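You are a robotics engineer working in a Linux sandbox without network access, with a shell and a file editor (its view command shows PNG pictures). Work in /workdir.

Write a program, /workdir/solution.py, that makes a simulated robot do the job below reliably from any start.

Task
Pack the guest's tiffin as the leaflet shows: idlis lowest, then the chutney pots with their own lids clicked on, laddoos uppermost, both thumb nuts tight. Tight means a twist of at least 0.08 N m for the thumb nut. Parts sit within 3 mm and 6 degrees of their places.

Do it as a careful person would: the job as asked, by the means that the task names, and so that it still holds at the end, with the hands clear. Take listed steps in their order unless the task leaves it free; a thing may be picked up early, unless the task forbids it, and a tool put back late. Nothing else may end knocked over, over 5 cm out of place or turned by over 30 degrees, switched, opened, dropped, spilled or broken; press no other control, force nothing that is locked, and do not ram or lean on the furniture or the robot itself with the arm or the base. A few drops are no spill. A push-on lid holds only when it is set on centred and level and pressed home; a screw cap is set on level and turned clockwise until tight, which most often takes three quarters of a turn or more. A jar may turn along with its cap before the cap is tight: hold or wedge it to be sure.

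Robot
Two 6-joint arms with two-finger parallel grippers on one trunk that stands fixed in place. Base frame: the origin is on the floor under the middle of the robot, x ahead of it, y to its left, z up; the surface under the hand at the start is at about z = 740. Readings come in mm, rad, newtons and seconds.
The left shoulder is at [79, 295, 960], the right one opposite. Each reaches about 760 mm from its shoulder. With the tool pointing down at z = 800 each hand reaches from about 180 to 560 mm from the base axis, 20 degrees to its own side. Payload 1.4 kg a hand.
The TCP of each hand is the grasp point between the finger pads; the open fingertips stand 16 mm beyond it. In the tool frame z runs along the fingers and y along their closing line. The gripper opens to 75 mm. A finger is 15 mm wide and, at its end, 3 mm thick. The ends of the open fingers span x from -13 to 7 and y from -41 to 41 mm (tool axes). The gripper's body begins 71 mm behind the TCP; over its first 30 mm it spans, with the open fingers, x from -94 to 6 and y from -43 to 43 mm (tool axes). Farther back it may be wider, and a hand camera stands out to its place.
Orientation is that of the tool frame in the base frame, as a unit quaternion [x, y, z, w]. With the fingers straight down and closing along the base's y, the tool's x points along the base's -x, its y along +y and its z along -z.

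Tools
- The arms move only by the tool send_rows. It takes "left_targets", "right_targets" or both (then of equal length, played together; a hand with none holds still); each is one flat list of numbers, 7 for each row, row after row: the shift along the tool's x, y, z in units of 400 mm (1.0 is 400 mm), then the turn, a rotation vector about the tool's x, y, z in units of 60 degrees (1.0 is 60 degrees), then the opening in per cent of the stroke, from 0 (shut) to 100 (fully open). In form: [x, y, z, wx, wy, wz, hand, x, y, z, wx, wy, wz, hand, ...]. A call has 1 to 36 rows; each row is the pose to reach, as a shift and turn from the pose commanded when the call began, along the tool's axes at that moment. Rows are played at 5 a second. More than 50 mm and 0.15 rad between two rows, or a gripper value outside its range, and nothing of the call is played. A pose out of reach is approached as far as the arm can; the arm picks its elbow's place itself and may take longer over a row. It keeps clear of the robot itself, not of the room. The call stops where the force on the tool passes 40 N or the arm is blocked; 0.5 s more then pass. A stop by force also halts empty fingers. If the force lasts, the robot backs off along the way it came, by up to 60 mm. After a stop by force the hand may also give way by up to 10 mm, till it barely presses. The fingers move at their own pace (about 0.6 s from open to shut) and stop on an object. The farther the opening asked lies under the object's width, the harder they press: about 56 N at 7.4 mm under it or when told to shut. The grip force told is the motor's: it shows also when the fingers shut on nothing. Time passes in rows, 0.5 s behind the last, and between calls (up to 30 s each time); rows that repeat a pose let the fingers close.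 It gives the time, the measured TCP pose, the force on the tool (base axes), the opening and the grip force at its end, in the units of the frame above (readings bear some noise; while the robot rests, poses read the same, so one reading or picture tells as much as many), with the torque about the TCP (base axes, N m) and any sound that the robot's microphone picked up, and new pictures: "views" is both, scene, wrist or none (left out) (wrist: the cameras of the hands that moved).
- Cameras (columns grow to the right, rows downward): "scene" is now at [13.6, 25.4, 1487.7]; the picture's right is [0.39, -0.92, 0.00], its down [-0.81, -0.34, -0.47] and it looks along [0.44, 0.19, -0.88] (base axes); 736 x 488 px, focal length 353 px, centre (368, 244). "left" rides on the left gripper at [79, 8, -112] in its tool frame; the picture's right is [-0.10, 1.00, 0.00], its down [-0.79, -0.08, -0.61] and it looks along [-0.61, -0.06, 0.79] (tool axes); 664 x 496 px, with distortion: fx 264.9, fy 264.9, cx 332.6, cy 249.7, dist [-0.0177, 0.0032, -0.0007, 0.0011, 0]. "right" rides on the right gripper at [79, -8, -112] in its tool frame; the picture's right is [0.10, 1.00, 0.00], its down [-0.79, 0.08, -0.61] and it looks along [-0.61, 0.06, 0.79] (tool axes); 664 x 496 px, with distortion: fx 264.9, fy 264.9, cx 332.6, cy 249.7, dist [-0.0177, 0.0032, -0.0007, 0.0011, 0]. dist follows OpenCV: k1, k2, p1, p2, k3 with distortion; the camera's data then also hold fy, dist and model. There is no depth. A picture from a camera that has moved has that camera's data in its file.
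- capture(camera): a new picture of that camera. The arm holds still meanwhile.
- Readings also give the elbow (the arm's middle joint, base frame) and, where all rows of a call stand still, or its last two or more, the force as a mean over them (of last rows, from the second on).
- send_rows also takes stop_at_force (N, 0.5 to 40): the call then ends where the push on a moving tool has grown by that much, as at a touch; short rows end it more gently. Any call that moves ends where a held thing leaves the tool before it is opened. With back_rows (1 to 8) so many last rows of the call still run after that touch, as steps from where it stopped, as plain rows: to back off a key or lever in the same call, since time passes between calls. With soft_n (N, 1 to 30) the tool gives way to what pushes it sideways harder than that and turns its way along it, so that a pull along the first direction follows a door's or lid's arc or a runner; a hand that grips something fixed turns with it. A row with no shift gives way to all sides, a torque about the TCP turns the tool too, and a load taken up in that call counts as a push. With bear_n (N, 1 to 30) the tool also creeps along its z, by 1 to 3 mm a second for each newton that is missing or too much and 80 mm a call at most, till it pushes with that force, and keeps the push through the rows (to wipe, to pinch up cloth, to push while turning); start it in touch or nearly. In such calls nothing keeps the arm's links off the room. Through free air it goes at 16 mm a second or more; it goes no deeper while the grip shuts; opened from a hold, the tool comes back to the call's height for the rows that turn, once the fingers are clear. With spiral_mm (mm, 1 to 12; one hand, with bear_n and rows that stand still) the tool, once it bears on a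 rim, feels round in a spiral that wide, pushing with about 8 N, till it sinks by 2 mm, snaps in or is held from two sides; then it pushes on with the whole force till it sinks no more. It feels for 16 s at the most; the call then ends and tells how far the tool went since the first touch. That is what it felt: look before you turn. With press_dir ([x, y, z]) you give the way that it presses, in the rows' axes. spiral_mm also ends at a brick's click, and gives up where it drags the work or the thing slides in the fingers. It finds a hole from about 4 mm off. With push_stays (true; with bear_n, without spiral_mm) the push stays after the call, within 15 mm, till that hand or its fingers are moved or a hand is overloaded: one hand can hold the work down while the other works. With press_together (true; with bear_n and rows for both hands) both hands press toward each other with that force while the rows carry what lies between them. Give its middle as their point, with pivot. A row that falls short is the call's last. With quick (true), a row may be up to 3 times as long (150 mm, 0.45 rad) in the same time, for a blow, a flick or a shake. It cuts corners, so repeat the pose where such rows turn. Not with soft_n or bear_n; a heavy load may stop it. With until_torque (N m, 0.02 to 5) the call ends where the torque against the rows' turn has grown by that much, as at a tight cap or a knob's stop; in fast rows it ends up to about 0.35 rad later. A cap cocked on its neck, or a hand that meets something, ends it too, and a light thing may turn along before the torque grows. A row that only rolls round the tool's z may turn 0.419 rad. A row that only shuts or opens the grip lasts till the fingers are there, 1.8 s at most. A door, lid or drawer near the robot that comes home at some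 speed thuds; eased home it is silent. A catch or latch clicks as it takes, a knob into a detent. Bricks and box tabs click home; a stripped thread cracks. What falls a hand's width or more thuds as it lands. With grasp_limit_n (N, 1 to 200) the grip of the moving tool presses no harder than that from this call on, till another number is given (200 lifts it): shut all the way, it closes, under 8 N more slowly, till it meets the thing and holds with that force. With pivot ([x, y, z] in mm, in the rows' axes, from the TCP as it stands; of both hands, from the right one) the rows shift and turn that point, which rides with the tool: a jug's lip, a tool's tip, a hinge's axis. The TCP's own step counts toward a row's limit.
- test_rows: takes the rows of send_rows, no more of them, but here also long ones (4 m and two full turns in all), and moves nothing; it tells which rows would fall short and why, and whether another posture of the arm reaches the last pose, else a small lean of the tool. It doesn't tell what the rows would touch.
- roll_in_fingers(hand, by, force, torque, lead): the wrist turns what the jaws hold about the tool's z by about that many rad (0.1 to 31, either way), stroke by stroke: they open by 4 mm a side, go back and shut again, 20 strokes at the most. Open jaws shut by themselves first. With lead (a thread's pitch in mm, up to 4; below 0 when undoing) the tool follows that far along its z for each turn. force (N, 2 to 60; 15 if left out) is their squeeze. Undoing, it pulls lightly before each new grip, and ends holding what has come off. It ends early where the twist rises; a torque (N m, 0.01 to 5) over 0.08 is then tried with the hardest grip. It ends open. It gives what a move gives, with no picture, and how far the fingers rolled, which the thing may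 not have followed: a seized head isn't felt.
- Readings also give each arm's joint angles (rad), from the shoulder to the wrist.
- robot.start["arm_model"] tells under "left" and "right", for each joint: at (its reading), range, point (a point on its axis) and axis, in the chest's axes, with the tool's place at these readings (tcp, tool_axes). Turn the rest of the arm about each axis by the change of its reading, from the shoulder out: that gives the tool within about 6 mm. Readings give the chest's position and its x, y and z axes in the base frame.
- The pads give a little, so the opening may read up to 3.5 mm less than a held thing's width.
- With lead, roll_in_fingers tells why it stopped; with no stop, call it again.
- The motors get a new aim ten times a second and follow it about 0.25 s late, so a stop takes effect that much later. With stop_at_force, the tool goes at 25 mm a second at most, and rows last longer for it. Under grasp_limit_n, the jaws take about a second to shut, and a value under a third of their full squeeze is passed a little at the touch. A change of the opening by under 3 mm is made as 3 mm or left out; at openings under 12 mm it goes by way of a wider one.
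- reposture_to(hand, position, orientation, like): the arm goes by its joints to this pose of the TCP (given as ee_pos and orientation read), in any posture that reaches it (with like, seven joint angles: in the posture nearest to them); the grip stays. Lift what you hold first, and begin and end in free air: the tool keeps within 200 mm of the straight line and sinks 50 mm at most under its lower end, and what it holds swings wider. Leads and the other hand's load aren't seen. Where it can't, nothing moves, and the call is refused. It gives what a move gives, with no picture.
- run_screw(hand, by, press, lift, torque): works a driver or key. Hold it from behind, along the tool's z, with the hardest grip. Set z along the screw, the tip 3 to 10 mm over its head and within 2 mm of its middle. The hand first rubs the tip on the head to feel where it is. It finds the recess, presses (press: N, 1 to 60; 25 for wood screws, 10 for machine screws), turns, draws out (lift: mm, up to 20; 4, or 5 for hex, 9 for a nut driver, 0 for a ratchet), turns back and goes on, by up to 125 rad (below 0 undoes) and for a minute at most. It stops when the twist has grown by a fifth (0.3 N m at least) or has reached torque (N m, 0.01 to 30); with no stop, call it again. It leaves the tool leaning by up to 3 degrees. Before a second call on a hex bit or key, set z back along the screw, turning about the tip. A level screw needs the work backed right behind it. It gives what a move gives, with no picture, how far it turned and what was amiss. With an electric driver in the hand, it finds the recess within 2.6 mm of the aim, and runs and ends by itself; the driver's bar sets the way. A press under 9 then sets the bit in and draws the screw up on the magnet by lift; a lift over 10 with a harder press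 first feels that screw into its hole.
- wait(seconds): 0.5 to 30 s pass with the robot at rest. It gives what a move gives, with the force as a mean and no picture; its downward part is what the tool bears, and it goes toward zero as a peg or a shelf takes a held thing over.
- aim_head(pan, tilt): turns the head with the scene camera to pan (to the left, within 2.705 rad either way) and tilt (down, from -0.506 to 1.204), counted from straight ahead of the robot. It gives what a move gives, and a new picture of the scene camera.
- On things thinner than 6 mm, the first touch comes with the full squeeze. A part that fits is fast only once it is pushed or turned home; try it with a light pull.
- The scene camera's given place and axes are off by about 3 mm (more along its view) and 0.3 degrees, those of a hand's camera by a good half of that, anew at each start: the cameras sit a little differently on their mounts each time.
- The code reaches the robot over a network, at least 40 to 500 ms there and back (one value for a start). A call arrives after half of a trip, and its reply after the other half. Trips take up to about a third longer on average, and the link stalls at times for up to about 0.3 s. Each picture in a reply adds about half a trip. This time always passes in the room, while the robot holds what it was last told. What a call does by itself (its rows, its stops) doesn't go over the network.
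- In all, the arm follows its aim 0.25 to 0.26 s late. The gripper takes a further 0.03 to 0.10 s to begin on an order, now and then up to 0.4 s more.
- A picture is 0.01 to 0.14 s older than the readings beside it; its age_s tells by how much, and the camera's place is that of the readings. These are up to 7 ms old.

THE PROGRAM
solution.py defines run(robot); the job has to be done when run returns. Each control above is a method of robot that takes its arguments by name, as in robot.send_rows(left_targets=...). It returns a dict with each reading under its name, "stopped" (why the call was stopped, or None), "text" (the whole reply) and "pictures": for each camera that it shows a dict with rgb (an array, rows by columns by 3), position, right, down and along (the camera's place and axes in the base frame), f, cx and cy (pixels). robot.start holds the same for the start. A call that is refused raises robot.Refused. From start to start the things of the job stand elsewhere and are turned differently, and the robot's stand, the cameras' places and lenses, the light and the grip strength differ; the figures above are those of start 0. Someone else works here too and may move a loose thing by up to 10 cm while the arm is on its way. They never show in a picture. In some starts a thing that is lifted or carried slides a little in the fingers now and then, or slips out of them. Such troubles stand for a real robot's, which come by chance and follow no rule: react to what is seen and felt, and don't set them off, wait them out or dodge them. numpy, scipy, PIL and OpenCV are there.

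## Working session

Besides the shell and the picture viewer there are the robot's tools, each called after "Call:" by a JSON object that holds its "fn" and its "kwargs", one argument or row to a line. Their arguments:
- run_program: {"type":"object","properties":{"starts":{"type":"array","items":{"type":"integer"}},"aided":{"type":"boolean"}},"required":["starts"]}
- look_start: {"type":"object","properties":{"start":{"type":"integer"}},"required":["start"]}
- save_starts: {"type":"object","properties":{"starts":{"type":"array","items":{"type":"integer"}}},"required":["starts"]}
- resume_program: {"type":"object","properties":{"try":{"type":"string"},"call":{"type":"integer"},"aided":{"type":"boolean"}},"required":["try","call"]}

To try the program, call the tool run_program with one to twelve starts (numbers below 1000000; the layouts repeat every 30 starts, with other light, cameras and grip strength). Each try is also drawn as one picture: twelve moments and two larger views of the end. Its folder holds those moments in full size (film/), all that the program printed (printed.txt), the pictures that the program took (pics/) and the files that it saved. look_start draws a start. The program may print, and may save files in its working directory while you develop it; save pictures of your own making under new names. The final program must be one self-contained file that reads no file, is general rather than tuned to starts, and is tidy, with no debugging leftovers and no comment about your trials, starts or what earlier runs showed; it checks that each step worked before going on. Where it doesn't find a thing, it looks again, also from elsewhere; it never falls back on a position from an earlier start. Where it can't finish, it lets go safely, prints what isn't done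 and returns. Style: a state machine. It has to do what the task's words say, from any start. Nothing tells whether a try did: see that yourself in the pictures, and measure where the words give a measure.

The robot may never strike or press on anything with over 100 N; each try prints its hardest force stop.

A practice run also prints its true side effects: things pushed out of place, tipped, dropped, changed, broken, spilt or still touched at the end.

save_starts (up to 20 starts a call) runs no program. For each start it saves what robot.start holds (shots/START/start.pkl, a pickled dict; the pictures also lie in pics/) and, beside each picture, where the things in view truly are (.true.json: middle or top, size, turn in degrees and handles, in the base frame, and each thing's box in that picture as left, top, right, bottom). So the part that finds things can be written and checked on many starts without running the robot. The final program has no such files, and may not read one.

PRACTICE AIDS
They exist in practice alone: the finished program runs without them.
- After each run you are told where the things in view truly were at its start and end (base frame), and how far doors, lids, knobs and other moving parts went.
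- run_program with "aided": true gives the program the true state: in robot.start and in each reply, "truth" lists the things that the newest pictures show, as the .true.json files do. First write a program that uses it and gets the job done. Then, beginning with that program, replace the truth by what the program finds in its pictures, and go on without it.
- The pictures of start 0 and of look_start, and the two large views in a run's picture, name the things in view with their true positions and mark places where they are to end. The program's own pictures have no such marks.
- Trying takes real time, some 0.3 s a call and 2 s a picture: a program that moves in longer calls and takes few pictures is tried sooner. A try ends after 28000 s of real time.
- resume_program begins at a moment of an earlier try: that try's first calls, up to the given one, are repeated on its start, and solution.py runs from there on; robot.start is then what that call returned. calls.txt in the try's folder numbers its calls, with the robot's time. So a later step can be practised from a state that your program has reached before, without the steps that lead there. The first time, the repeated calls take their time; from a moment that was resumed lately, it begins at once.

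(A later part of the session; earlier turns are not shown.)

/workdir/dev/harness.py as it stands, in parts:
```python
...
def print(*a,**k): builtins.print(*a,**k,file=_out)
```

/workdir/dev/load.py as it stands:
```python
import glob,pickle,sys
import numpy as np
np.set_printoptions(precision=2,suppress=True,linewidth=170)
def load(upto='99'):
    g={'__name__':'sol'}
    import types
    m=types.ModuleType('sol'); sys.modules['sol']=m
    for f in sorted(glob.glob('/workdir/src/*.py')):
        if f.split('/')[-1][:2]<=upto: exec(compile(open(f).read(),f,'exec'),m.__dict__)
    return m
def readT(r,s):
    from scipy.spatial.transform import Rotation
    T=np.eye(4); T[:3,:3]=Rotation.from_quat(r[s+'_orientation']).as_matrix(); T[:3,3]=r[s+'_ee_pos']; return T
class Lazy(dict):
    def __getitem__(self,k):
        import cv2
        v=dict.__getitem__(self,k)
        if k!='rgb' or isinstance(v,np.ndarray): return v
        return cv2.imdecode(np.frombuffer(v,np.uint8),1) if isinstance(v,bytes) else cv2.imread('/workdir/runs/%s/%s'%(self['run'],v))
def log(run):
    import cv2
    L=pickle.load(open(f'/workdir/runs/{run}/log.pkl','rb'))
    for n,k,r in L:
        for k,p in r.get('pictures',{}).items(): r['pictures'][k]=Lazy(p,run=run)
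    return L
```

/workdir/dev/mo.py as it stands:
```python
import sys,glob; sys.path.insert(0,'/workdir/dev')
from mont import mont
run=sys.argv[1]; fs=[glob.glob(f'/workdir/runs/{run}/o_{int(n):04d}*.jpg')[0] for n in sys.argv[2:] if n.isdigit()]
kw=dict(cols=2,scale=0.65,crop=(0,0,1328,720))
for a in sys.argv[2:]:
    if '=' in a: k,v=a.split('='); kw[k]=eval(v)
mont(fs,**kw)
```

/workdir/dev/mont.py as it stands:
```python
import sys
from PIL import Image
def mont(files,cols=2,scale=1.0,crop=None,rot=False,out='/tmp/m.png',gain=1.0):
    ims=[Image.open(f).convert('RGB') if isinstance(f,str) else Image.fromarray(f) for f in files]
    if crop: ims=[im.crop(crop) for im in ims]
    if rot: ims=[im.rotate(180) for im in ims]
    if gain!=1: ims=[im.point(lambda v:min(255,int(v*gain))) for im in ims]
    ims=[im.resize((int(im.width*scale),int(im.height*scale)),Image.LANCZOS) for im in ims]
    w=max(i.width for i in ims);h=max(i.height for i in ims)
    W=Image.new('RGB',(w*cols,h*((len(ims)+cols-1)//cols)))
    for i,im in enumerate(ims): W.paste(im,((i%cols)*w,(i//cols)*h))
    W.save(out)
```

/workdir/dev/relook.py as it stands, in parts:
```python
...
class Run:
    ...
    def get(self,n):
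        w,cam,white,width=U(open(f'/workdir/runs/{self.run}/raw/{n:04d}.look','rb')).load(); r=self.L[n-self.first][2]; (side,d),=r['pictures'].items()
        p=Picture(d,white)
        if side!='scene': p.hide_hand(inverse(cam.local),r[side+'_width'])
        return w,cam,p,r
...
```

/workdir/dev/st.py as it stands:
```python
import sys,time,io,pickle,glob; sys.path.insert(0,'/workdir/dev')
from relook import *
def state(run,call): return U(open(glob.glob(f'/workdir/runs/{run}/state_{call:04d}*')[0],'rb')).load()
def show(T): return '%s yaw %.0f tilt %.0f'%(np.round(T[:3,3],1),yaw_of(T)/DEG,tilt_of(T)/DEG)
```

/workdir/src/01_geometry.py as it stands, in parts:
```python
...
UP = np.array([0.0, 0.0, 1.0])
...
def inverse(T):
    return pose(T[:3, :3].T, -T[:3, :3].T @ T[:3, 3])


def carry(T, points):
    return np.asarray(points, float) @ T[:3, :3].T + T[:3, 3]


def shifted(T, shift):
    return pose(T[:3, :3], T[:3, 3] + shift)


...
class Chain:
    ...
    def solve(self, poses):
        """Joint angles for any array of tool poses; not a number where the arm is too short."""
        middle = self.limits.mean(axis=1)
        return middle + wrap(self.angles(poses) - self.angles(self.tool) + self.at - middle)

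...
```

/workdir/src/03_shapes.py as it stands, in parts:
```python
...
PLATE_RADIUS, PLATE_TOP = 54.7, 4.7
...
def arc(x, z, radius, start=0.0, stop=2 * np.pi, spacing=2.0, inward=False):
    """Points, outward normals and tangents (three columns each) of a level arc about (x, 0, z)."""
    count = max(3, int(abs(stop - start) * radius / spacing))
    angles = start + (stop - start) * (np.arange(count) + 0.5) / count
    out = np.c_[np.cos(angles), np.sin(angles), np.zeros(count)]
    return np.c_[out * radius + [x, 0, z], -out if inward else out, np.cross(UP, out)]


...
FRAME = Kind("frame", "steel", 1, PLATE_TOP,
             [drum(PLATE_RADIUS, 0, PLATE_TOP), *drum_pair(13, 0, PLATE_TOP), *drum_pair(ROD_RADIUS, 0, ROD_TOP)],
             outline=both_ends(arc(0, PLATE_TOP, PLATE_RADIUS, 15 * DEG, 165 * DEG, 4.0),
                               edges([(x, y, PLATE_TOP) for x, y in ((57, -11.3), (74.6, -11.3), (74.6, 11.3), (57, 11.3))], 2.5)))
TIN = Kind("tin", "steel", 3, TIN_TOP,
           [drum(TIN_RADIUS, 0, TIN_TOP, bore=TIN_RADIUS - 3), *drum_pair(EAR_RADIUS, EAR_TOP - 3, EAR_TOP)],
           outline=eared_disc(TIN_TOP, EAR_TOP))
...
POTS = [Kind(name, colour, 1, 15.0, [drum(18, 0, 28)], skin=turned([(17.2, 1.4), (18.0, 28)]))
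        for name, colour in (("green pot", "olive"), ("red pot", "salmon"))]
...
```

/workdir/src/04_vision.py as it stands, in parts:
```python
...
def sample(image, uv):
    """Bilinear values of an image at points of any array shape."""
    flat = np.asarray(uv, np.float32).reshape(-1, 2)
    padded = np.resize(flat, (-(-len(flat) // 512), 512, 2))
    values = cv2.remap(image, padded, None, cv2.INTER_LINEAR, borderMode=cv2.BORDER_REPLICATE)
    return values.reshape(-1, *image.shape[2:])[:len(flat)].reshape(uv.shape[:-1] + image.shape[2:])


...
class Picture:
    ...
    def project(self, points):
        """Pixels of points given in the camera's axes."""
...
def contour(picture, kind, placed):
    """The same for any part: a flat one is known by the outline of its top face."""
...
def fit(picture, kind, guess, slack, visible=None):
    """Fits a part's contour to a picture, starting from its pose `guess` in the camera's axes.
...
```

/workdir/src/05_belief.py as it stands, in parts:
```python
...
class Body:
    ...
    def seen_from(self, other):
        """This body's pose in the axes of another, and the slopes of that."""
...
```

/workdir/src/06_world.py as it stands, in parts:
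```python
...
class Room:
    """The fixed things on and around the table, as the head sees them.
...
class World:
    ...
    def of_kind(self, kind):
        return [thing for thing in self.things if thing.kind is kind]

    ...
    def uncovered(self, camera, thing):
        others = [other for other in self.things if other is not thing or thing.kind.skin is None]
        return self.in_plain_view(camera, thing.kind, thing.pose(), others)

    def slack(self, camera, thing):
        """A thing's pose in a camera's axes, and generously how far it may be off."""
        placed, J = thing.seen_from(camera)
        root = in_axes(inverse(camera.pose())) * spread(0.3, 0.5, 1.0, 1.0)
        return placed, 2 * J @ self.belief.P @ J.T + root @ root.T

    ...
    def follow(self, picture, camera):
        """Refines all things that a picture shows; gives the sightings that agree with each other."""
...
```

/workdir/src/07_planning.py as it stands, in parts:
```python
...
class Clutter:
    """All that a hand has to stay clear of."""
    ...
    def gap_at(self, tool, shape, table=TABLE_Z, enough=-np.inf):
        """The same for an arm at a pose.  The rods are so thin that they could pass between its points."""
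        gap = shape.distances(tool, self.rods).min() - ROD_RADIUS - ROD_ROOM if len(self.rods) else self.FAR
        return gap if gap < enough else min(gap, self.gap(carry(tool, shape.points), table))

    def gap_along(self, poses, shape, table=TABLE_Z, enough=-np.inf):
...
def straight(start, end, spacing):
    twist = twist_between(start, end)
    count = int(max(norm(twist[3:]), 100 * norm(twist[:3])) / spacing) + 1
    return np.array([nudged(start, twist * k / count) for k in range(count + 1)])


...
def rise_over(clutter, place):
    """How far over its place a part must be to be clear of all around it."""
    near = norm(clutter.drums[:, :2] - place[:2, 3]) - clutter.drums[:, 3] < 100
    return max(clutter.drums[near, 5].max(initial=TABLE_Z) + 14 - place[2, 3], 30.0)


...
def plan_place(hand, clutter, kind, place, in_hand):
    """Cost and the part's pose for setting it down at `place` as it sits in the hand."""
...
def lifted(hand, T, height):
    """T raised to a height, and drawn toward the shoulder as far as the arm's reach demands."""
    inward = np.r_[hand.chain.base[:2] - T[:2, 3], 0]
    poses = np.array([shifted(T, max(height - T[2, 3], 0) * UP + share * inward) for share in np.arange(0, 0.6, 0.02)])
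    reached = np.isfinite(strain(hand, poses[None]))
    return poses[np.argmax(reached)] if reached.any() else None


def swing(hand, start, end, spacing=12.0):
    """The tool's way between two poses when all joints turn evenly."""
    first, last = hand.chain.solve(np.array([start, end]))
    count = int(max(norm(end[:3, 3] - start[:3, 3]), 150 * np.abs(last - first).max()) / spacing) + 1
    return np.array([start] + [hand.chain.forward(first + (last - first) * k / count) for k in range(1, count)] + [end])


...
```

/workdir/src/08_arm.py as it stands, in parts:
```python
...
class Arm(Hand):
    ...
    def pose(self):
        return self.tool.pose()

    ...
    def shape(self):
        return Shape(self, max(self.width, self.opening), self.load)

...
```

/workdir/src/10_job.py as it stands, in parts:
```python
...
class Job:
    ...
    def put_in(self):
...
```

View /tmp/m.png

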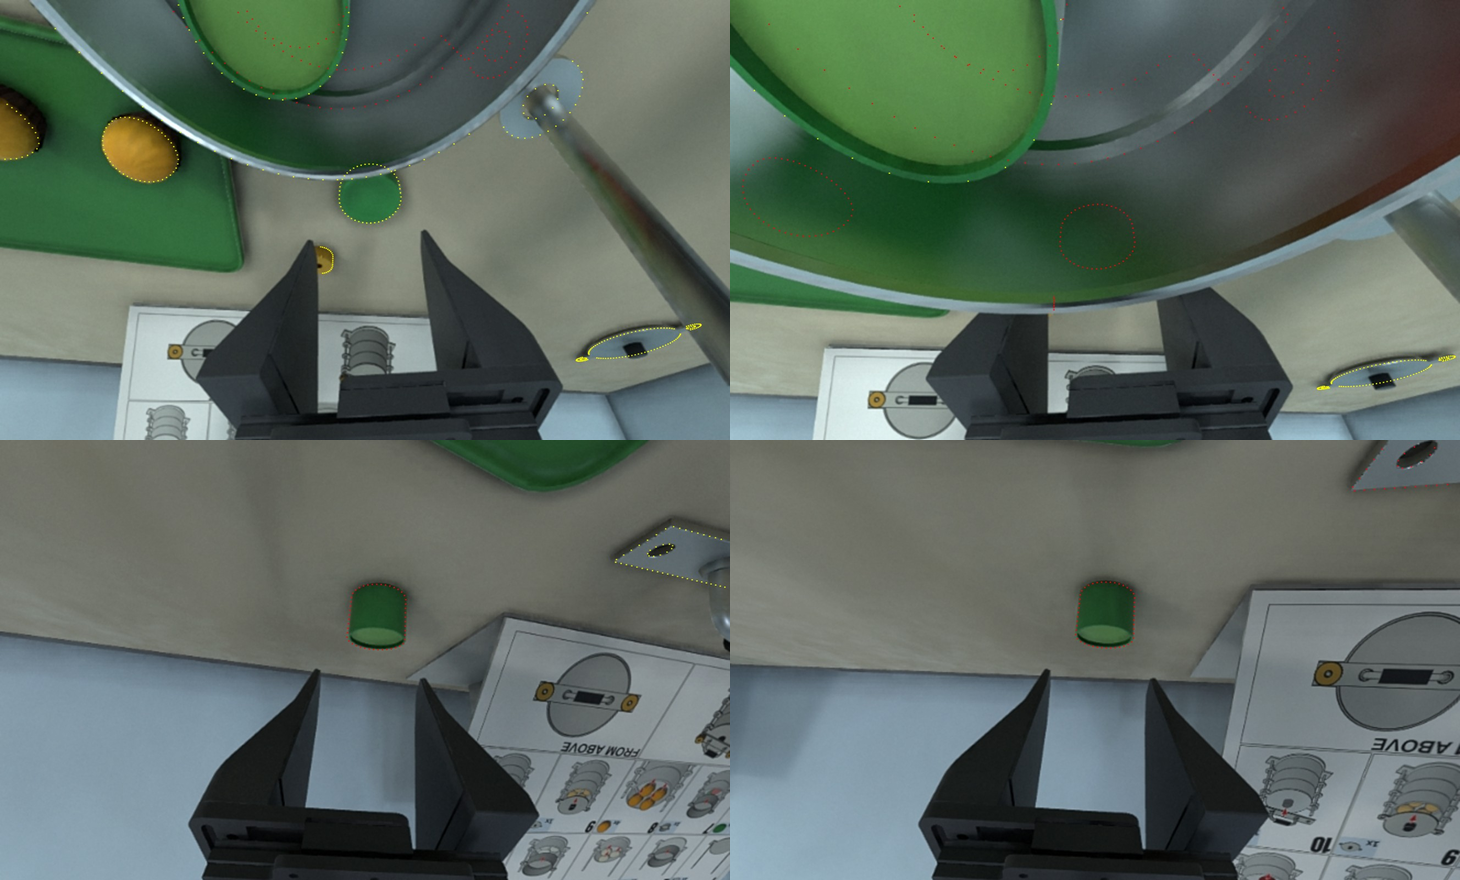

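```bash
cd /workdir; export OMP_NUM_THREADS=1; cat > /tmp/a.py <<'E'
import sys; sys.path.insert(0,'/workdir/dev')
from st import *
R=Run('025_start22')
for n in (335,343):
    w,cam,p,r=R.get(n); w.room=Room(); t=w.of_kind(POTS[0])[0]
    s=fit(p,t.kind,*w.slack(cam,t),w.uncovered(cam,t)); print(n,s and (s.support,s.seen,s.fill))
    _,uv,nn=contour(p,t.kind,s.placed); c=sample(p.colours,uv-3*nn); r_,g,b=c.T; l=c.mean(1)+3
    print(np.c_[(b-r_)/l,(g-(r_+b)/2)/l,l][::4].round(2))
E
python3 /tmp/a.py; grep -n -A12 "^#118 == \|^#12[0-9] == " runs/025_start7/out.txt | head -40 | cut -c1-200
```

```text
335 (np.float64(1.0), np.float64(1.0), np.float32(0.17110749))
[[ 0.12  0.53 38.21]
 [ 0.14  0.53 41.95]
 [ 0.17  0.51 47.32]
 [ 0.09  0.72 35.9 ]
 [ 0.08  0.67 35.49]
 [ 0.08  0.67 31.54]
 [ 0.15  0.47 54.14]
 [ 0.13  0.58 46.99]
 [ 0.11  0.57 44.04]
 [ 0.17  0.68 36.97]
 [ 0.19  0.65 38.96]
 [ 0.18  0.65 38.03]]
343 (np.float64(0.9791666666666666), np.float64(1.0), np.float32(0.17293441))
[[ 0.13  0.48 41.55]
 [ 0.13  0.48 45.43]
 [ 0.16  0.48 53.1 ]
 [ 0.08  0.69 41.3 ]
 [ 0.05  0.6  42.78]
 [ 0.06  0.53 40.82]
 [ 0.15  0.4  66.2 ]
 [ 0.13  0.59 53.39]
 [ 0.14  0.57 49.87]
 [ 0.16  0.63 42.82]
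 [ 0.16  0.63 38.81]
 [ 0.17  0.6  34.87]]
81:#118 == check step 0 frame
82-  #119 look 17 frame 1.00/0.76 [358.8  -7.6 740. ] yaw 74.9 tilt 0.0 | truth [359.  -8. 823.] yaw 75 tilt 0 z [740.0, 905.0]
83-  #122 look 16 frame 1.00/0.43 [358.8  -7.6 740.1] yaw 74.9 tilt 0.0 | truth [359.  -8. 823.] yaw 75 tilt 0 z [740.0, 905.0]
84:#122 == choose step 1 tin
85-   plan left tin [383.5 381.9 740.1] yaw 125.5 tilt 0.1 pitch 16 to [358.8  -7.6 744.8] yaw 74.9 tilt 0.0 1.9s
86:#122 == fetch step 1 tin
87-    #123 fingers 23.0 -> 23.4  F 0.2
88-  #125 look 3 tin 0.91/0.90 [383.5 381.9 740.1] yaw 125.5 tilt 0.1 | truth [384. 380. 763.] yaw -55 tilt 0 z [740.0, 786.0]
89-  #127 look 3 tin 0.70/0.82 [383.5 382.  740. ] yaw 125.4 tilt 0.2 | truth [384. 380. 763.] yaw -55 tilt 0 z [740.0, 786.0]
90-    settle 1.7 -> 1.7 (0)
91-    settle 1.9 -> 1.1 (5)
92-    #134 fingers 0.0 -> 4.0  F 49.8
93-  #137 look 3 tin 0.78/0.69 [382.2 384.  753.8] yaw 119.3 tilt 1.9 | truth [381. 384. 774.] yaw -61 tilt 2 z [749.0, 800.0] inhand [ 1.3  1.8  6.  -3.4 -1.6 -1.7]
94-#137 == put_in step 1 tin
95-Setback: no clear way for the left hand
96-#137 == recover step 1 tin
97-  #139 look 3 tin 0.84/0.56 [382.  383.9 791.3] yaw 119.1 tilt 2.4 | truth [380. 384. 812.] yaw -61 tilt 2 z [787.0, 838.0] inhand [-0.4  0.3  0.4  0.3  0.4  0.2]
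98-#139 == set_aside step 1 tin
```

```bash
cd /workdir; grep -n -A48 "^#42[0-9] == choose" runs/025_start19/out.txt | cut -c1-190 | head -60
```

```text
281:#426 == choose step 7 red pot
282-   plan left red pot [261.4  73.6 740.1] yaw -1.2 tilt 0.0 pitch 24 to [332.6 -43.  788.9] yaw 88.6 tilt 0.3 0.6s
283-#426 == fetch step 7 red pot
284-    #427 fingers 50.0 -> 49.8  F 0.1
285-  #429 look 10 red pot 0.94/1.00 [261.4  73.6 740.1] yaw -1.1 tilt 0.0 | truth [260.  73. 754.] yaw 32 tilt 0 z [740.0, 768.0] doubted ['handle']
286-  #431 look 8 red pot 0.90/1.00 [261.4  73.6 740.1] yaw -1.2 tilt 0.0 | truth [260.  73. 754.] yaw 32 tilt 0 z [740.0, 768.0] doubted ['handle']
287-    settle 2.8 -> 0.8 (1)
288-    settle 1.8 -> 0.4 (1)
289-    #435 fingers 0.0 -> 34.9  F 14.4
290-  #438 look 9 red pot 1.00/0.67 [258.3  76.1 750. ] yaw -1.4 tilt 2.3 | truth [257.  76. 764.] yaw 32 tilt 1 z [750.0, 779.0] inhand [ 0.   1.8 -0.   0.4  0.1  0.1] doubted ['handle']
291-#438 == put_in step 7 red pot
292-  #440 look 9 red pot 1.00/0.65 [332.3 -39.7 919.3] yaw 108.9 tilt 1.3 | truth [332. -40. 933.] yaw 142 tilt 1 z [918.0, 947.0] inhand [-0.2  0.3  0.   0.2 -0.  -0.9] doubted ['handle']
293-  #442 look 10 red pot 1.00/0.67 [332.5 -43.1 886.8] yaw 108.8 tilt 0.9 | truth [332. -43. 900.] yaw 142 tilt 2 z [885.0, 915.0] inhand [ 0.   0.2 -0.   0.1 -0.  -0.2] doubted ['handle']
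294-    settle 2.0 -> 0.4 (2)
295-  #445 look 10 red pot 1.00/0.67 [332.3 -42.7 882. ] yaw 108.7 tilt 0.4 | truth [332. -43. 895.] yaw 142 tilt 2 z [880.0, 910.0] inhand [ 0. -0. -0.  0. -0. -0.] doubted ['handle']
296-  #447 look 10 red pot 1.00/0.65 [332.3 -42.7 841.7] yaw 108.7 tilt 0.5 | truth [332. -43. 855.] yaw 142 tilt 2 z [840.0, 870.0] inhand [-0.   0.1 -0.   0.1  0.  -0.1] doubted ['handle']
297-    settle 1.4 -> 0.8 (1)
298-  #449 look 10 red pot 1.00/0.67 [332.  -42.6 838. ] yaw 108.7 tilt 0.6 | truth [332. -43. 851.] yaw 142 tilt 2 z [836.0, 866.0] inhand [ 0.  0. -0.  0.  0. -0.] doubted ['handle']
299-  #451 look 9 red pot 0.92/0.58 [336.1 -43.8 793.3] yaw 108.7 tilt 1.7 | truth [332. -43. 811.] yaw 142 tilt 2 z [796.0, 826.0] inhand [ 0.   1.2  0.  -1.2 -0.3  5.5] doubted ['handle']
300-    settle 3.8 -> 0.9 (3)
301-  #455 look 9 red pot 1.00/0.58 [335.2 -42.5 792.4] yaw 108.8 tilt 0.1 | truth [329. -42. 811.] yaw 142 tilt 4 z [795.0, 826.0] inhand [-0.  -0.3  0.  -1.5 -0.1  2. ] doubted ['handle']
302-    settle 3.3 -> 1.0 (3)
303-  #459 look 9 red pot 0.96/0.58 [334.5 -42.7 794.3] yaw 108.7 tilt 0.0 | truth [327. -42. 813.] yaw 142 tilt 3 z [798.0, 829.0] inhand [ 0.1 -0.2  0.  -0.9 -0.1  1.2] doubted ['handle']
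304-    settle 2.4 -> 0.6 (1)
305-    settle 2.9 -> 0.8 (3)
306-    #466 fingers 40.0 -> 39.8  F 0.1
307-#467 == check step 7 red pot
308-  #468 look 9 red pot 0.78/1.00 [324.8 -42.4 786. ] yaw 88.6 tilt 2.7 | truth [323. -42. 803.] yaw 142 tilt 0 z [789.0, 817.0] doubted ['handle']
309-  #471 look 8 red pot 1.00/1.00 [323.6 -41.9 787.1] yaw 88.6 tilt 2.4 | truth [323. -42. 803.] yaw 142 tilt 0 z [789.0, 817.0] doubted ['handle']
310-   RESULT red pot [  0.9 -14.1   2.1] yaw 0.0 tilt 1.9 off [ 0.9  8.9 -1.9]
311-Setback: the red pot does not sit right
312-END clock 999.4 cpu 134 real 2126
```

```bash
cd /workdir; python3 dev/mo.py 025_start19 449 451 455 468 "crop=(380,150,1000,620)" scale=1.1
```

```text
(no output)
```

View /tmp/m.png

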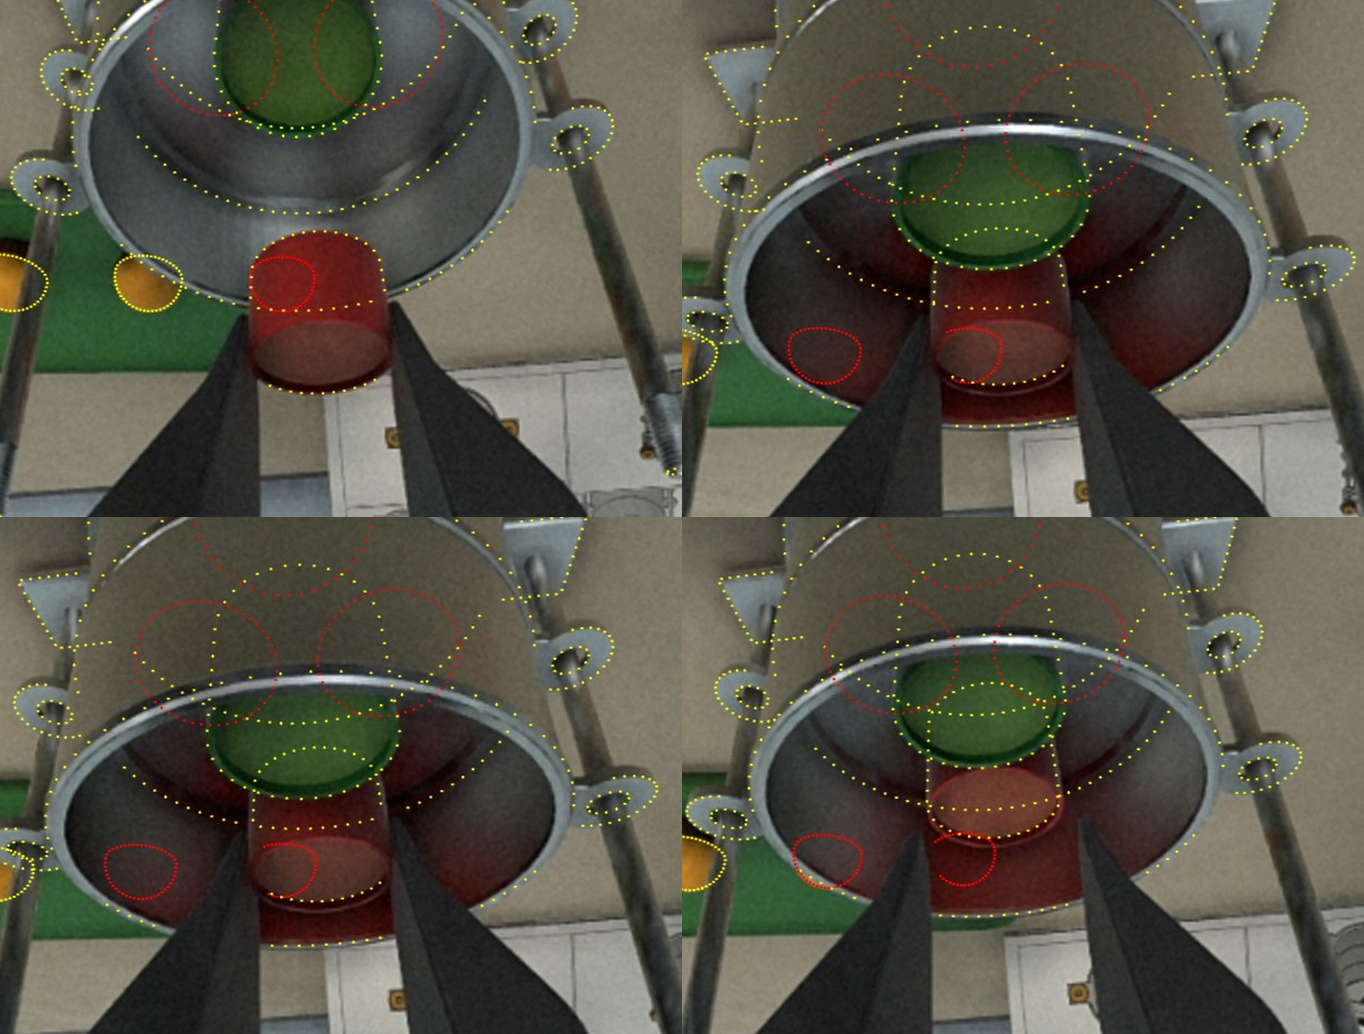

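```bash
cd /workdir; export OMP_NUM_THREADS=1; cat > /tmp/a.py <<'E'
import sys; sys.path.insert(0,'/workdir/dev')
from st import *
ims=[]
for run,n,k in (('025_start19',431,1),('025_start19',445,1),('025_start19',471,1),('025_start0',481,0),('025_start19',471,0),('025_start19',445,0)):
    R=Run(run); w,cam,p,r=R.get(n); w.room=Room(); w.follow(p,cam); t=w.of_kind(POTS[k])[0]; Z=t.seen_from(cam)[0]
    c=p.project(carry(Z,[0,0,24.])); s=int(440/(p.focal[0]*52/Z[2,3])*1)+0; s=max(s,2); h=220//s
    x0,y0=max(int(c[0])-h,0),max(int(c[1])-h,0); im=cv2.resize(np.clip(p.rgb[y0:y0+2*h,x0:x0+2*h]*150/np.percentile(p.rgb,70),0,255).astype(np.uint8),None,fx=s,fy=s,interpolation=cv2.INTER_CUBIC)
    for (rad,z),col in (((18,28),(255,255,0)),((16.3,28),(0,255,255)),((16.3,22),(255,255,255))):
        for a in p.project(carry(Z,arc(0,z,rad,spacing=4)[:,:3])): cv2.circle(im,tuple(((a-[x0,y0]+.5)*s*16).astype(int)-8),14,col,-1,cv2.LINE_AA,4)
    o=np.zeros((440,440,3),np.uint8); o[:im.shape[0],:im.shape[1]]=im; ims.append(o)
cv2.imwrite('/tmp/m.png',np.vstack([np.hstack(ims[:3]),np.hstack(ims[3:])])[:,:,::-1])
E
python3 /tmp/a.py
```

```text
(no output)
```

View /tmp/m.png

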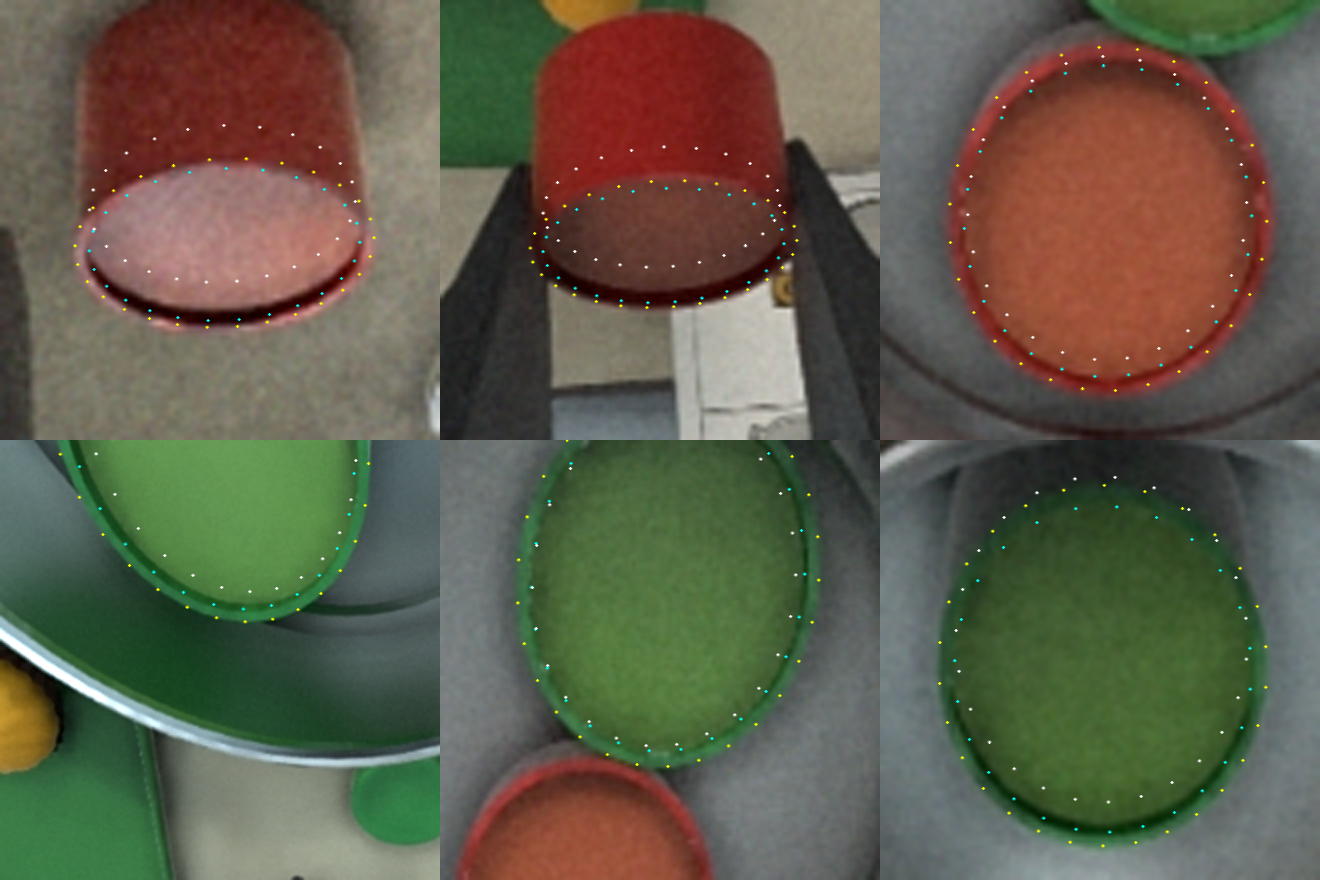

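```bash
cd /workdir; export OMP_NUM_THREADS=1; cat > /tmp/a.py <<'E'
import sys; sys.path.insert(0,'/workdir/dev')
from st import *
R=Run('025_start7'); job=state('025_start7',122); arm=job.arms[0]
w,cam,p,r=R.get(137); w.room=job.world.room; w.follow(p,cam)
arm.world=w; arm.camera=cam; arm.tool=cam.parent; arm.linkage=cam.parent.parent; arm.load=[t for t in w.things if t.held][0]; arm.width=4; arm.opening=0
cl=Clutter(w); F=w.of_kind(FRAME)[0].pose(); tg=shifted(F,PLATE_TOP*UP)
c,placed=plan_place(arm,cl,TIN,tg,arm.load.local); goal=shifted(placed@inverse(arm.load.local),rise_over(cl,tg)*UP); sh=arm.shape(); start=arm.pose()
print(c,show(goal),[cl.gap_at(T,sh) for T in (start,goal)], arm.chain.solve(np.array([start,goal])))
for h in (0,830,870,910,950,985,1020,1060):
    stops=[start,lifted(arm,start,h),lifted(arm,goal,h),goal]
    if any(s is None for s in stops): print(h,None); continue
    legs=[straight(*stops[:2],12.),swing(arm,*stops[1:3]),straight(*stops[2:],12.)]
    print(h,stops[1][:3,3],stops[2][:3,3],[round(cl.gap_along(l,sh),1) for l in (legs[0][1:-1],legs[1],legs[2][1:-1])])
for t in w.things: print(t.kind.name,t.pose()[:3,3].round(),end='; ')
E
python3 /tmp/a.py; grep -n -A75 "^#34[0-9] == choose" runs/025_start20/out.txt | cut -c1-190 | head -80
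```

```text
3.752624372744278 [314.5  12.9 954.6] yaw 71 tilt 162 [np.float64(12.033946426417515), np.float64(16.543548900043962)] [[-0.26  0.64  1.75  0.81  1.85  1.76]
 [ 0.82  0.38  1.46  1.16  1.29 -1.06]]
0 [428.01 401.46 788.29] [314.51  12.88 954.57] [25.0, np.float64(0.4), 25.0]
830 [428.01 401.46 830.  ] [314.51  12.88 954.57] [np.float64(22.5), np.float64(-1.4), 25.0]
870 [428.01 401.46 870.  ] [314.51  12.88 954.57] [np.float64(23.7), np.float64(-1.5), 25.0]
910 [428.01 401.46 910.  ] [314.51  12.88 954.57] [np.float64(23.1), np.float64(0.0), 25.0]
950 [398.58 393.34 950.  ] [314.51  12.88 954.57] [np.float64(23.6), np.float64(6.5), 25.0]
985 None
1020 None
1060 None
idli [630.   6. 744.]; laddoo [ 551. -170.  744.]; laddoo [ 552. -105.  744.]; laddoo [553. -40. 744.]; laddoo [554.  25. 744.]; thumb nut [371. 134. 740.]; thumb nut [ 435. -138.  740.]; green pot [ 337. -149.  740.]; red pot [ 502. -271.  740.]; green pot lid [ 370. -263.  740.]; red pot lid [490.  76. 740.]; idli [629. -74. 744.]; frame [359.  -8. 740.]; idli [ 628. -155.  744.]; tin [382. 384. 754.]; tin [388. 650. 740.]; lid [627. 566. 740.]; tin [563. 363. 740.]; handle [325. 195. 740.]; 218:#342 == choose step 5 tin
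219-   plan left tin [438.  483.  739.9] yaw 5.3 tilt 0.1 pitch 16 to [308.5 -32.7 784.5] yaw 88.6 tilt 0.1 1.1s
220-#342 == fetch step 5 tin
221-    #344 fingers 23.0 -> 23.1  F 0.1
222-  #346 look 2 tin 1.00/0.86 [438.  482.9 739.9] yaw 5.4 tilt 0.1 | truth [439. 479. 763.] yaw 5 tilt 0 z [740.0, 786.0]
223-  #348 look 2 tin 0.91/0.78 [437.9 482.8 739.9] yaw 5.4 tilt 0.1 | truth [439. 479. 763.] yaw 5 tilt 0 z [740.0, 786.0]
224-    settle 2.2 -> 1.3 (1)
225-    settle 3.7 -> 0.2 (4)
226-    #355 fingers 0.0 -> 3.4  F 50.9
227-  #358 look 2 tin 0.89/0.68 [437.8 481.2 750. ] yaw 10.0 tilt 2.8 | truth [440. 478. 773.] yaw 10 tilt 2 z [747.0, 798.0] inhand [ 1.1  0.9 -5.1 -3.5 -0.7 -0.9]
228-#358 == put_in step 5 tin
229-  #360 look 11 tin 0.81/0.59 [307.8 -30.3 916.2] yaw -91.2 tilt 0.8 | truth [308. -33. 938.] yaw -92 tilt 0 z [914.0, 961.0] inhand [ 0.1  0.  -0.1  0.1  0.1 -0.3]
230-  #362 look 12 tin 0.90/0.59 [310.3 -33.1 881. ] yaw -91.4 tilt 0.5 | truth [310. -35. 902.] yaw -92 tilt 1 z [878.0, 927.0] inhand [-0.2  0.1  0.1  0.2  0.3 -0.2]
231-    settle 5.1 -> 0.6 (3)
232-  #366 look 12 tin 0.83/0.59 [307.9 -35.5 874.1] yaw -91.9 tilt 0.1 | truth [308. -38. 896.] yaw -92 tilt 1 z [872.0, 919.0] inhand [-0.2 -0.  -0.  -0.   0.2 -0.1]
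233-    settle 3.1 -> 1.6 (3)
234-  #370 look 12 tin 0.88/0.59 [308.3 -34.2 874.5] yaw -92.0 tilt 0.1 | truth [308. -37. 896.] yaw -93 tilt 0 z [872.0, 919.0] inhand [-0.1  0.   0.1  0.1  0.2 -0.2]
235-    settle 2.0 -> 1.0 (3)
236-  #375 look 11 tin 0.76/0.52 [309.3 -32.9 863.1] yaw -91.6 tilt 0.4 | truth [309. -35. 885.] yaw -92 tilt 1 z [860.0, 909.0] inhand [ 0.5  0.6  0.   0.6 -0.5  0.5]
237-  #377 look 9 tin 0.91/0.52 [308.2 -32.1 825. ] yaw -91.8 tilt 1.1 | truth [309. -35. 848.] yaw -92 tilt 1 z [823.0, 872.0] inhand [ 0.7  0.6 -0.   0.6 -0.7  0.5]
238-  #379 look 7 tin 0.83/0.51 [310.1 -34.4 790.6] yaw -91.3 tilt 1.5 | truth [310. -35. 813.] yaw -92 tilt 2 z [787.0, 839.0] inhand [-0.3 -1.2 -0.4 -1.6  0.1 -0. ] doubted ['green pot']
239-  #381 look 7 tin 0.83/0.48 [310.4 -34.9 789.5] yaw -91.4 tilt 1.4 | truth [310. -36. 812.] yaw -92 tilt 2 z [787.0, 838.0] inhand [ 0.1 -0.2  0.  -0.3 -0.1 -0.1] doubted ['green pot']
240-    #383 fingers 13.4 -> 13.5  F 0.0
241-#384 == check step 5 tin
242-  #385 look 7 tin 0.82/0.68 [310.6 -35.3 788.3] yaw -91.7 tilt 4.2 | truth [310. -35. 811.] yaw -92 tilt 4 z [782.0, 840.0] doubted ['green pot']
243-  #388 look 6 tin 0.99/0.72 [310.6 -35.1 788.2] yaw -91.7 tilt 4.2 | truth [310. -35. 811.] yaw -92 tilt 4 z [782.0, 840.0] doubted ['green pot']
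244-   RESULT tin [-1.9 -1.4 48.4] yaw -0.2 tilt 4.2 off [-1.9 -1.4  3.7]
245-Setback: the tin does not sit right
246-#388 == recover step 5 tin
247-    #389 fingers 13.4 -> 13.5  F 0.1
248-  #391 look 7 tin 0.99/0.78 [310.6 -34.9 788.1] yaw 88.2 tilt 4.0 | truth [310. -35. 811.] yaw -92 tilt 4 z [782.0, 840.0] doubted ['green pot']
249-#391 == search step 5 tin
250-#393 == choose step 5 tin
251-   plan right tin [310.5 -34.8 788.2] yaw 88.2 tilt 4.0 pitch 16 to [ 430. -420.  740.] yaw 135.0 tilt 0.0 2.0s
252-#393 == fetch step 5 tin
253-    #394 fingers 7.0 -> 7.0  F 0.0
254-  #396 look 9 tin 0.86/0.87 [310.5 -34.9 788.3] yaw 88.2 tilt 4.1 | truth [310. -35. 811.] yaw -92 tilt 4 z [782.0, 840.0]
255-  #398 look 7 tin 0.80/0.69 [310.4 -34.8 788.5] yaw 88.2 tilt 4.1 | truth [310. -35. 811.] yaw -92 tilt 4 z [782.0, 840.0] doubted ['green pot']
256-    settle 1.8 -> 1.8 (0)
257-    settle 1.1 -> 0.5 (1)
258-    #401 fingers 0.0 -> 3.9  F 51.0
259-  #404 look 3 tin 0.74/0.38 [312.3 -33.6 792.4] yaw 94.1 tilt 1.7 | truth [311. -36. 816.] yaw -88 tilt 1 z [792.0, 839.0] inhand [-3.   5.1 -5.   1.4  2.8  3.2] doubted ['green pot']
260-#404 == set_aside step 5 tin
261-  #406 look 3 tin 0.91/0.72 [ 430.3 -421.9  774.4] yaw 133.9 tilt 2.2 | truth [ 430. -423.  796.] yaw -47 tilt 2 z [770.0, 823.0] inhand [ 2.2 -0.8  0.2 -0.1 -1.8 -2.5] doubted ['green p
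262-  #408 look 3 tin 0.96/0.58 [ 429.1 -418.1  753.3] yaw 134.9 tilt 0.1 | truth [ 429. -421.  775.] yaw -46 tilt 0 z [752.0, 798.0] inhand [-0.1 -0.2  0.  -0.1 -0.   0.1] doubted ['green p
263-    settle 0.9 -> 0.9 (0)
264-    #411 fingers 15.9 -> 15.9  F 0.1
265-  #413 look 3 tin 0.94/0.84 [ 430.  -421.4  740. ] yaw 134.3 tilt 0.0 | truth [ 430. -423.  763.] yaw -46 tilt 0 z [740.0, 786.0] doubted ['green pot']
266-#413 == choose step 5 tin
267-   plan right tin [ 430.  -421.4  740. ] yaw 134.3 tilt 0.0 pitch 16 to [309.  -33.  784.5] yaw 88.5 tilt 0.2 0.6s
268-#413 == fetch step 5 tin
269-    #414 fingers 23.0 -> 22.9  F 0.1
270-  #416 look 3 tin 1.00/0.85 [ 429.9 -421.5  739.9] yaw 134.2 tilt 0.0 | truth [ 430. -423.  763.] yaw -46 tilt 0 z [740.0, 786.0] doubted ['green pot']
271-  #418 look 3 tin 0.94/0.83 [ 429.9 -421.5  739.9] yaw 134.2 tilt 0.0 | truth [ 430. -423.  763.] yaw -46 tilt 0 z [740.0, 786.0] doubted ['green pot']
272-    settle 1.5 -> 1.5 (0)
273-    settle 2.6 -> 0.8 (4)
274-    #424 fingers 0.0 -> 3.4  F 50.8
275-  #427 look 3 tin 0.82/0.76 [ 427.5 -422.9  750.6] yaw 138.6 tilt 2.9 | truth [ 429. -425.  772.] yaw -42 tilt 3 z [746.0, 799.0] inhand [ 0.8  0.7 -4.8 -3.3 -0.1 -2.1] doubted ['green p
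276-#427 == put_in step 5 tin
277-  #430 look 6 tin 0.91/0.61 [309.6 -35.5 918.4] yaw -91.9 tilt 0.7 | truth [311. -36. 939.] yaw 88 tilt 1 z [916.0, 963.0] inhand [ 0.  -0.1 -0.1  0.   0.  -0.2]
278-  #432 look 5 tin 0.86/0.61 [315.7 -44.6 918.5] yaw -89.3 tilt 0.7 | truth [317. -45. 939.] yaw 90 tilt 1 z [916.0, 963.0] inhand [ 0.   0.  -0.1  0.1  0.  -0.1]
279-  #434 look 4 tin 0.94/0.62 [318.3 -43.2 878.9] yaw -89.3 tilt 0.3 | truth [320. -44. 900.] yaw 90 tilt 1 z [877.0, 924.0] inhand [-0.  -0.1 -0.  -0.2 -0.   0.1] doubted ['green pot']
280-    settle 2.3 -> 0.5 (1)
281-  #436 look 4 tin 0.87/0.60 [317.5 -43.9 874.6] yaw -89.3 tilt 0.1 | truth [319. -45. 896.] yaw 90 tilt 0 z [872.0, 919.0] inhand [-0.  -0.  -0.  -0.   0.1 -0.1] doubted ['green pot']
282-  #438 look 3 tin 0.96/0.56 [316.6 -44.2 857.5] yaw -89.4 tilt 0.5 | truth [318. -45. 879.] yaw 90 tilt 0 z [855.0, 902.0] inhand [-0.1 -0.1  0.  -0.1  0.  -0.1] doubted ['green pot']
283-  #440 look 2 tin 0.94/0.55 [318.  -43.4 825.5] yaw -89.6 tilt 0.3 | truth [319. -44. 847.] yaw 90 tilt 0 z [823.0, 870.0] inhand [-0.  -0.1 -0.  -0.1  0.   0.1] doubted ['green pot']
284-  #442 look 3 tin 0.90/0.55 [332.  -26.  811.1] yaw -89.3 tilt 5.2 | truth [333. -28. 834.] yaw 90 tilt 6 z [802.0, 866.0] inhand [ 0.   0.   0.   0.1  0.  -0.1] doubted ['green pot']
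285-  #444 look 2 tin 1.00/0.48 [327.5 -25.  801.9] yaw -89.4 tilt 4.1 | truth [331. -28. 825.] yaw 90 tilt 5 z [795.0, 855.0] inhand [-0.  -0.  -0.  -0.   0.1 -0.3]
286-    #446 fingers 13.4 -> 13.5  F 0.4
287-#447 == check step 5 tin
288-  #448 look 0 tin UNSEEN [325.2 -25.9 794.8] yaw -89.4 tilt 3.5 | truth [308. -38. 814.] yaw 94 tilt 0 z [791.0, 837.0] doubted ['green pot']
289-  #451 look 4 tin 0.96/0.85 [308.4 -36.3 791.3] yaw -86.0 tilt 2.0 | truth [308. -38. 814.] yaw 94 tilt 0 z [791.0, 837.0] doubted ['green pot']
290-   RESULT tin [16.4 -7.4 51.6] yaw 0.5 tilt 2.2 off [16.4 -7.4  6.9]
291-Setback: the tin does not sit right
292-END clock 895.1 cpu 104 real 1937
```

```bash
cd /workdir; python3 dev/mo.py 025_start20 381 388 404 430 436 440 "crop=(150,0,1200,760)" scale=0.5 cols=3
```

```text
(no output)
```

View /tmp/m.png

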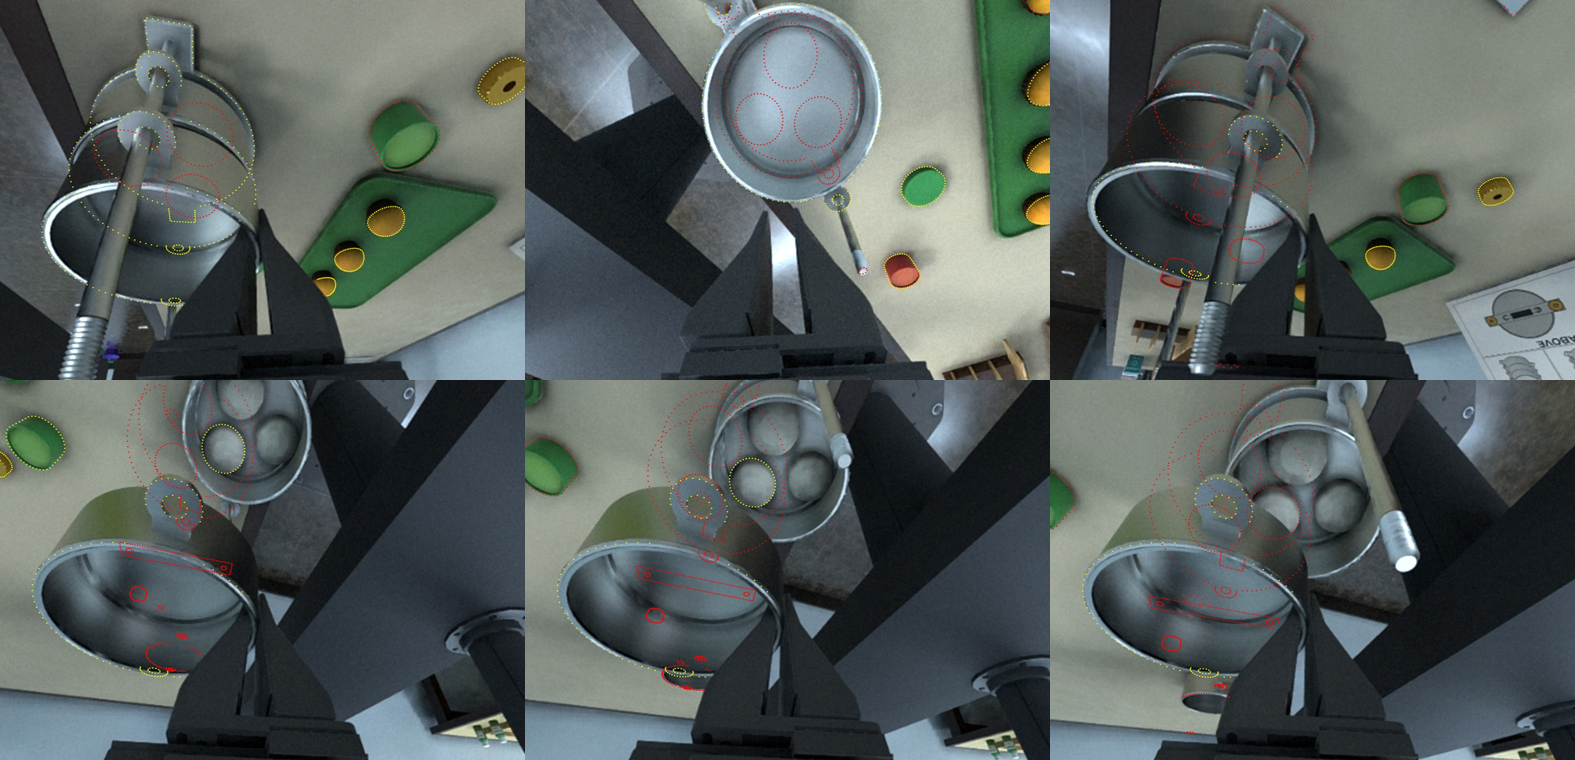

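```bash
cd /workdir; export OMP_NUM_THREADS=1; cat > dev/tb.py <<'E'
import sys; sys.path.insert(0,'/workdir/dev')
from load import *
from collections import defaultdict
for run in sys.argv[1:]:
    L=log(run); D=defaultdict(lambda:[0,0,0])
    for (_,_,p),(n,k,r) in zip(L,L[1:]):
        rows=max([len(v)//7 for q,v in k.items() if q.endswith('targets')]+[0])
        key='look' if r.get('pictures') else 'fingers' if 'grasp_limit_n' in k else 'settle' if rows==3 else 'short' if rows<12 else 'long'
        D[key][0]+=1; D[key][1]+=rows; D[key][2]+=r['clock']-p['clock']
    print(run,{k:(v[0],v[1],round(v[2])) for k,v in D.items()})
E
python3 dev/tb.py 025_start7 025_start0 025_start19; cat > /tmp/a.py <<'E'
import sys; sys.path.insert(0,'/workdir/dev')
from st import *
import re
for run in ('025_start7','025_start0','025_start19','025_start20','025_start22'):
    R=Run(run); o=[]
    for f in sorted(glob.glob(f'/workdir/runs/{run}/o_*put_in.jpg')):
        n=int(f.split('/')[-1][2:6])
        if o and n-o[-1][0]<9: continue
        w,cam,p,r=R.get(n); w.room=Room(); found=w.follow(p,cam)
        o.append((n,''.join(t.kind.name[0] for t in found if t.kind.skin is None and (t.kind is FRAME or isinstance(t.parent,Thing)))))
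    print(run,' '.join('%d:%s'%x for x in o))
E
python3 /tmp/a.py
```

```text
025_start7 {'long': (67, 1596, 398), 'look': (213, 209, 167), 'short': (215, 1236, 425), 'fingers': (64, 147, 129), 'settle': (166, 498, 215)}
025_start0 {'long': (51, 1103, 296), 'look': (136, 134, 129), 'short': (112, 664, 245), 'fingers': (33, 75, 68), 'settle': (151, 453, 222)}
025_start19 {'long': (56, 1267, 345), 'look': (149, 145, 140), 'short': (127, 759, 282), 'fingers': (34, 79, 71), 'settle': (105, 315, 161)}
025_start7 110:f 164:f 174:f 183:f 235:ft 245:ft 298:ft 309:ft 362:ft 374:ft 386:ft 410:t 420:t 429:ft 452:ftt 462:ftt 472:ftt 495:ftt 504:ftt 514:ft 547:ftt 581:t 591:ftt 624:t 634:ftt 659:t 668:t 701:fttt 712:fttt
025_start0 59:f 84:f 94:f 118:tf 130:tf 139:tf 178:tf 187:tf 198:f 240:tf 250:tf 259:tf 269:t 298:tf 308:tf 341:t 351:tf 360:tf 382:tft 392:tft 401:tft 438:tft 450:tft 460:tft
025_start19 37:f 61:f 71:f 96:ft 105:ft 116:ft 171:ft 181:ft 210:ft 219:ft 271:ft 281:ft 291:ft 321:ft 331:ft 360:ft 369:ft 398:ftt 410:ftt 440:tt 449:ftt 459:ftt
025_start20 63:f 87:f 97:f 106:f 128:ft 140:ft 198:ft 210:ft 220:ft 257:ft 266:ft 277:ft 306:ft 317:ft 329:ft 360:ft 370:ft 379:ft 430: 440:
025_start22 90:f 116:f 125:f 135:f 157:tf 166:tf 224:tf 233:tf 262:tf 274:tf 304:t 317:tf
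```

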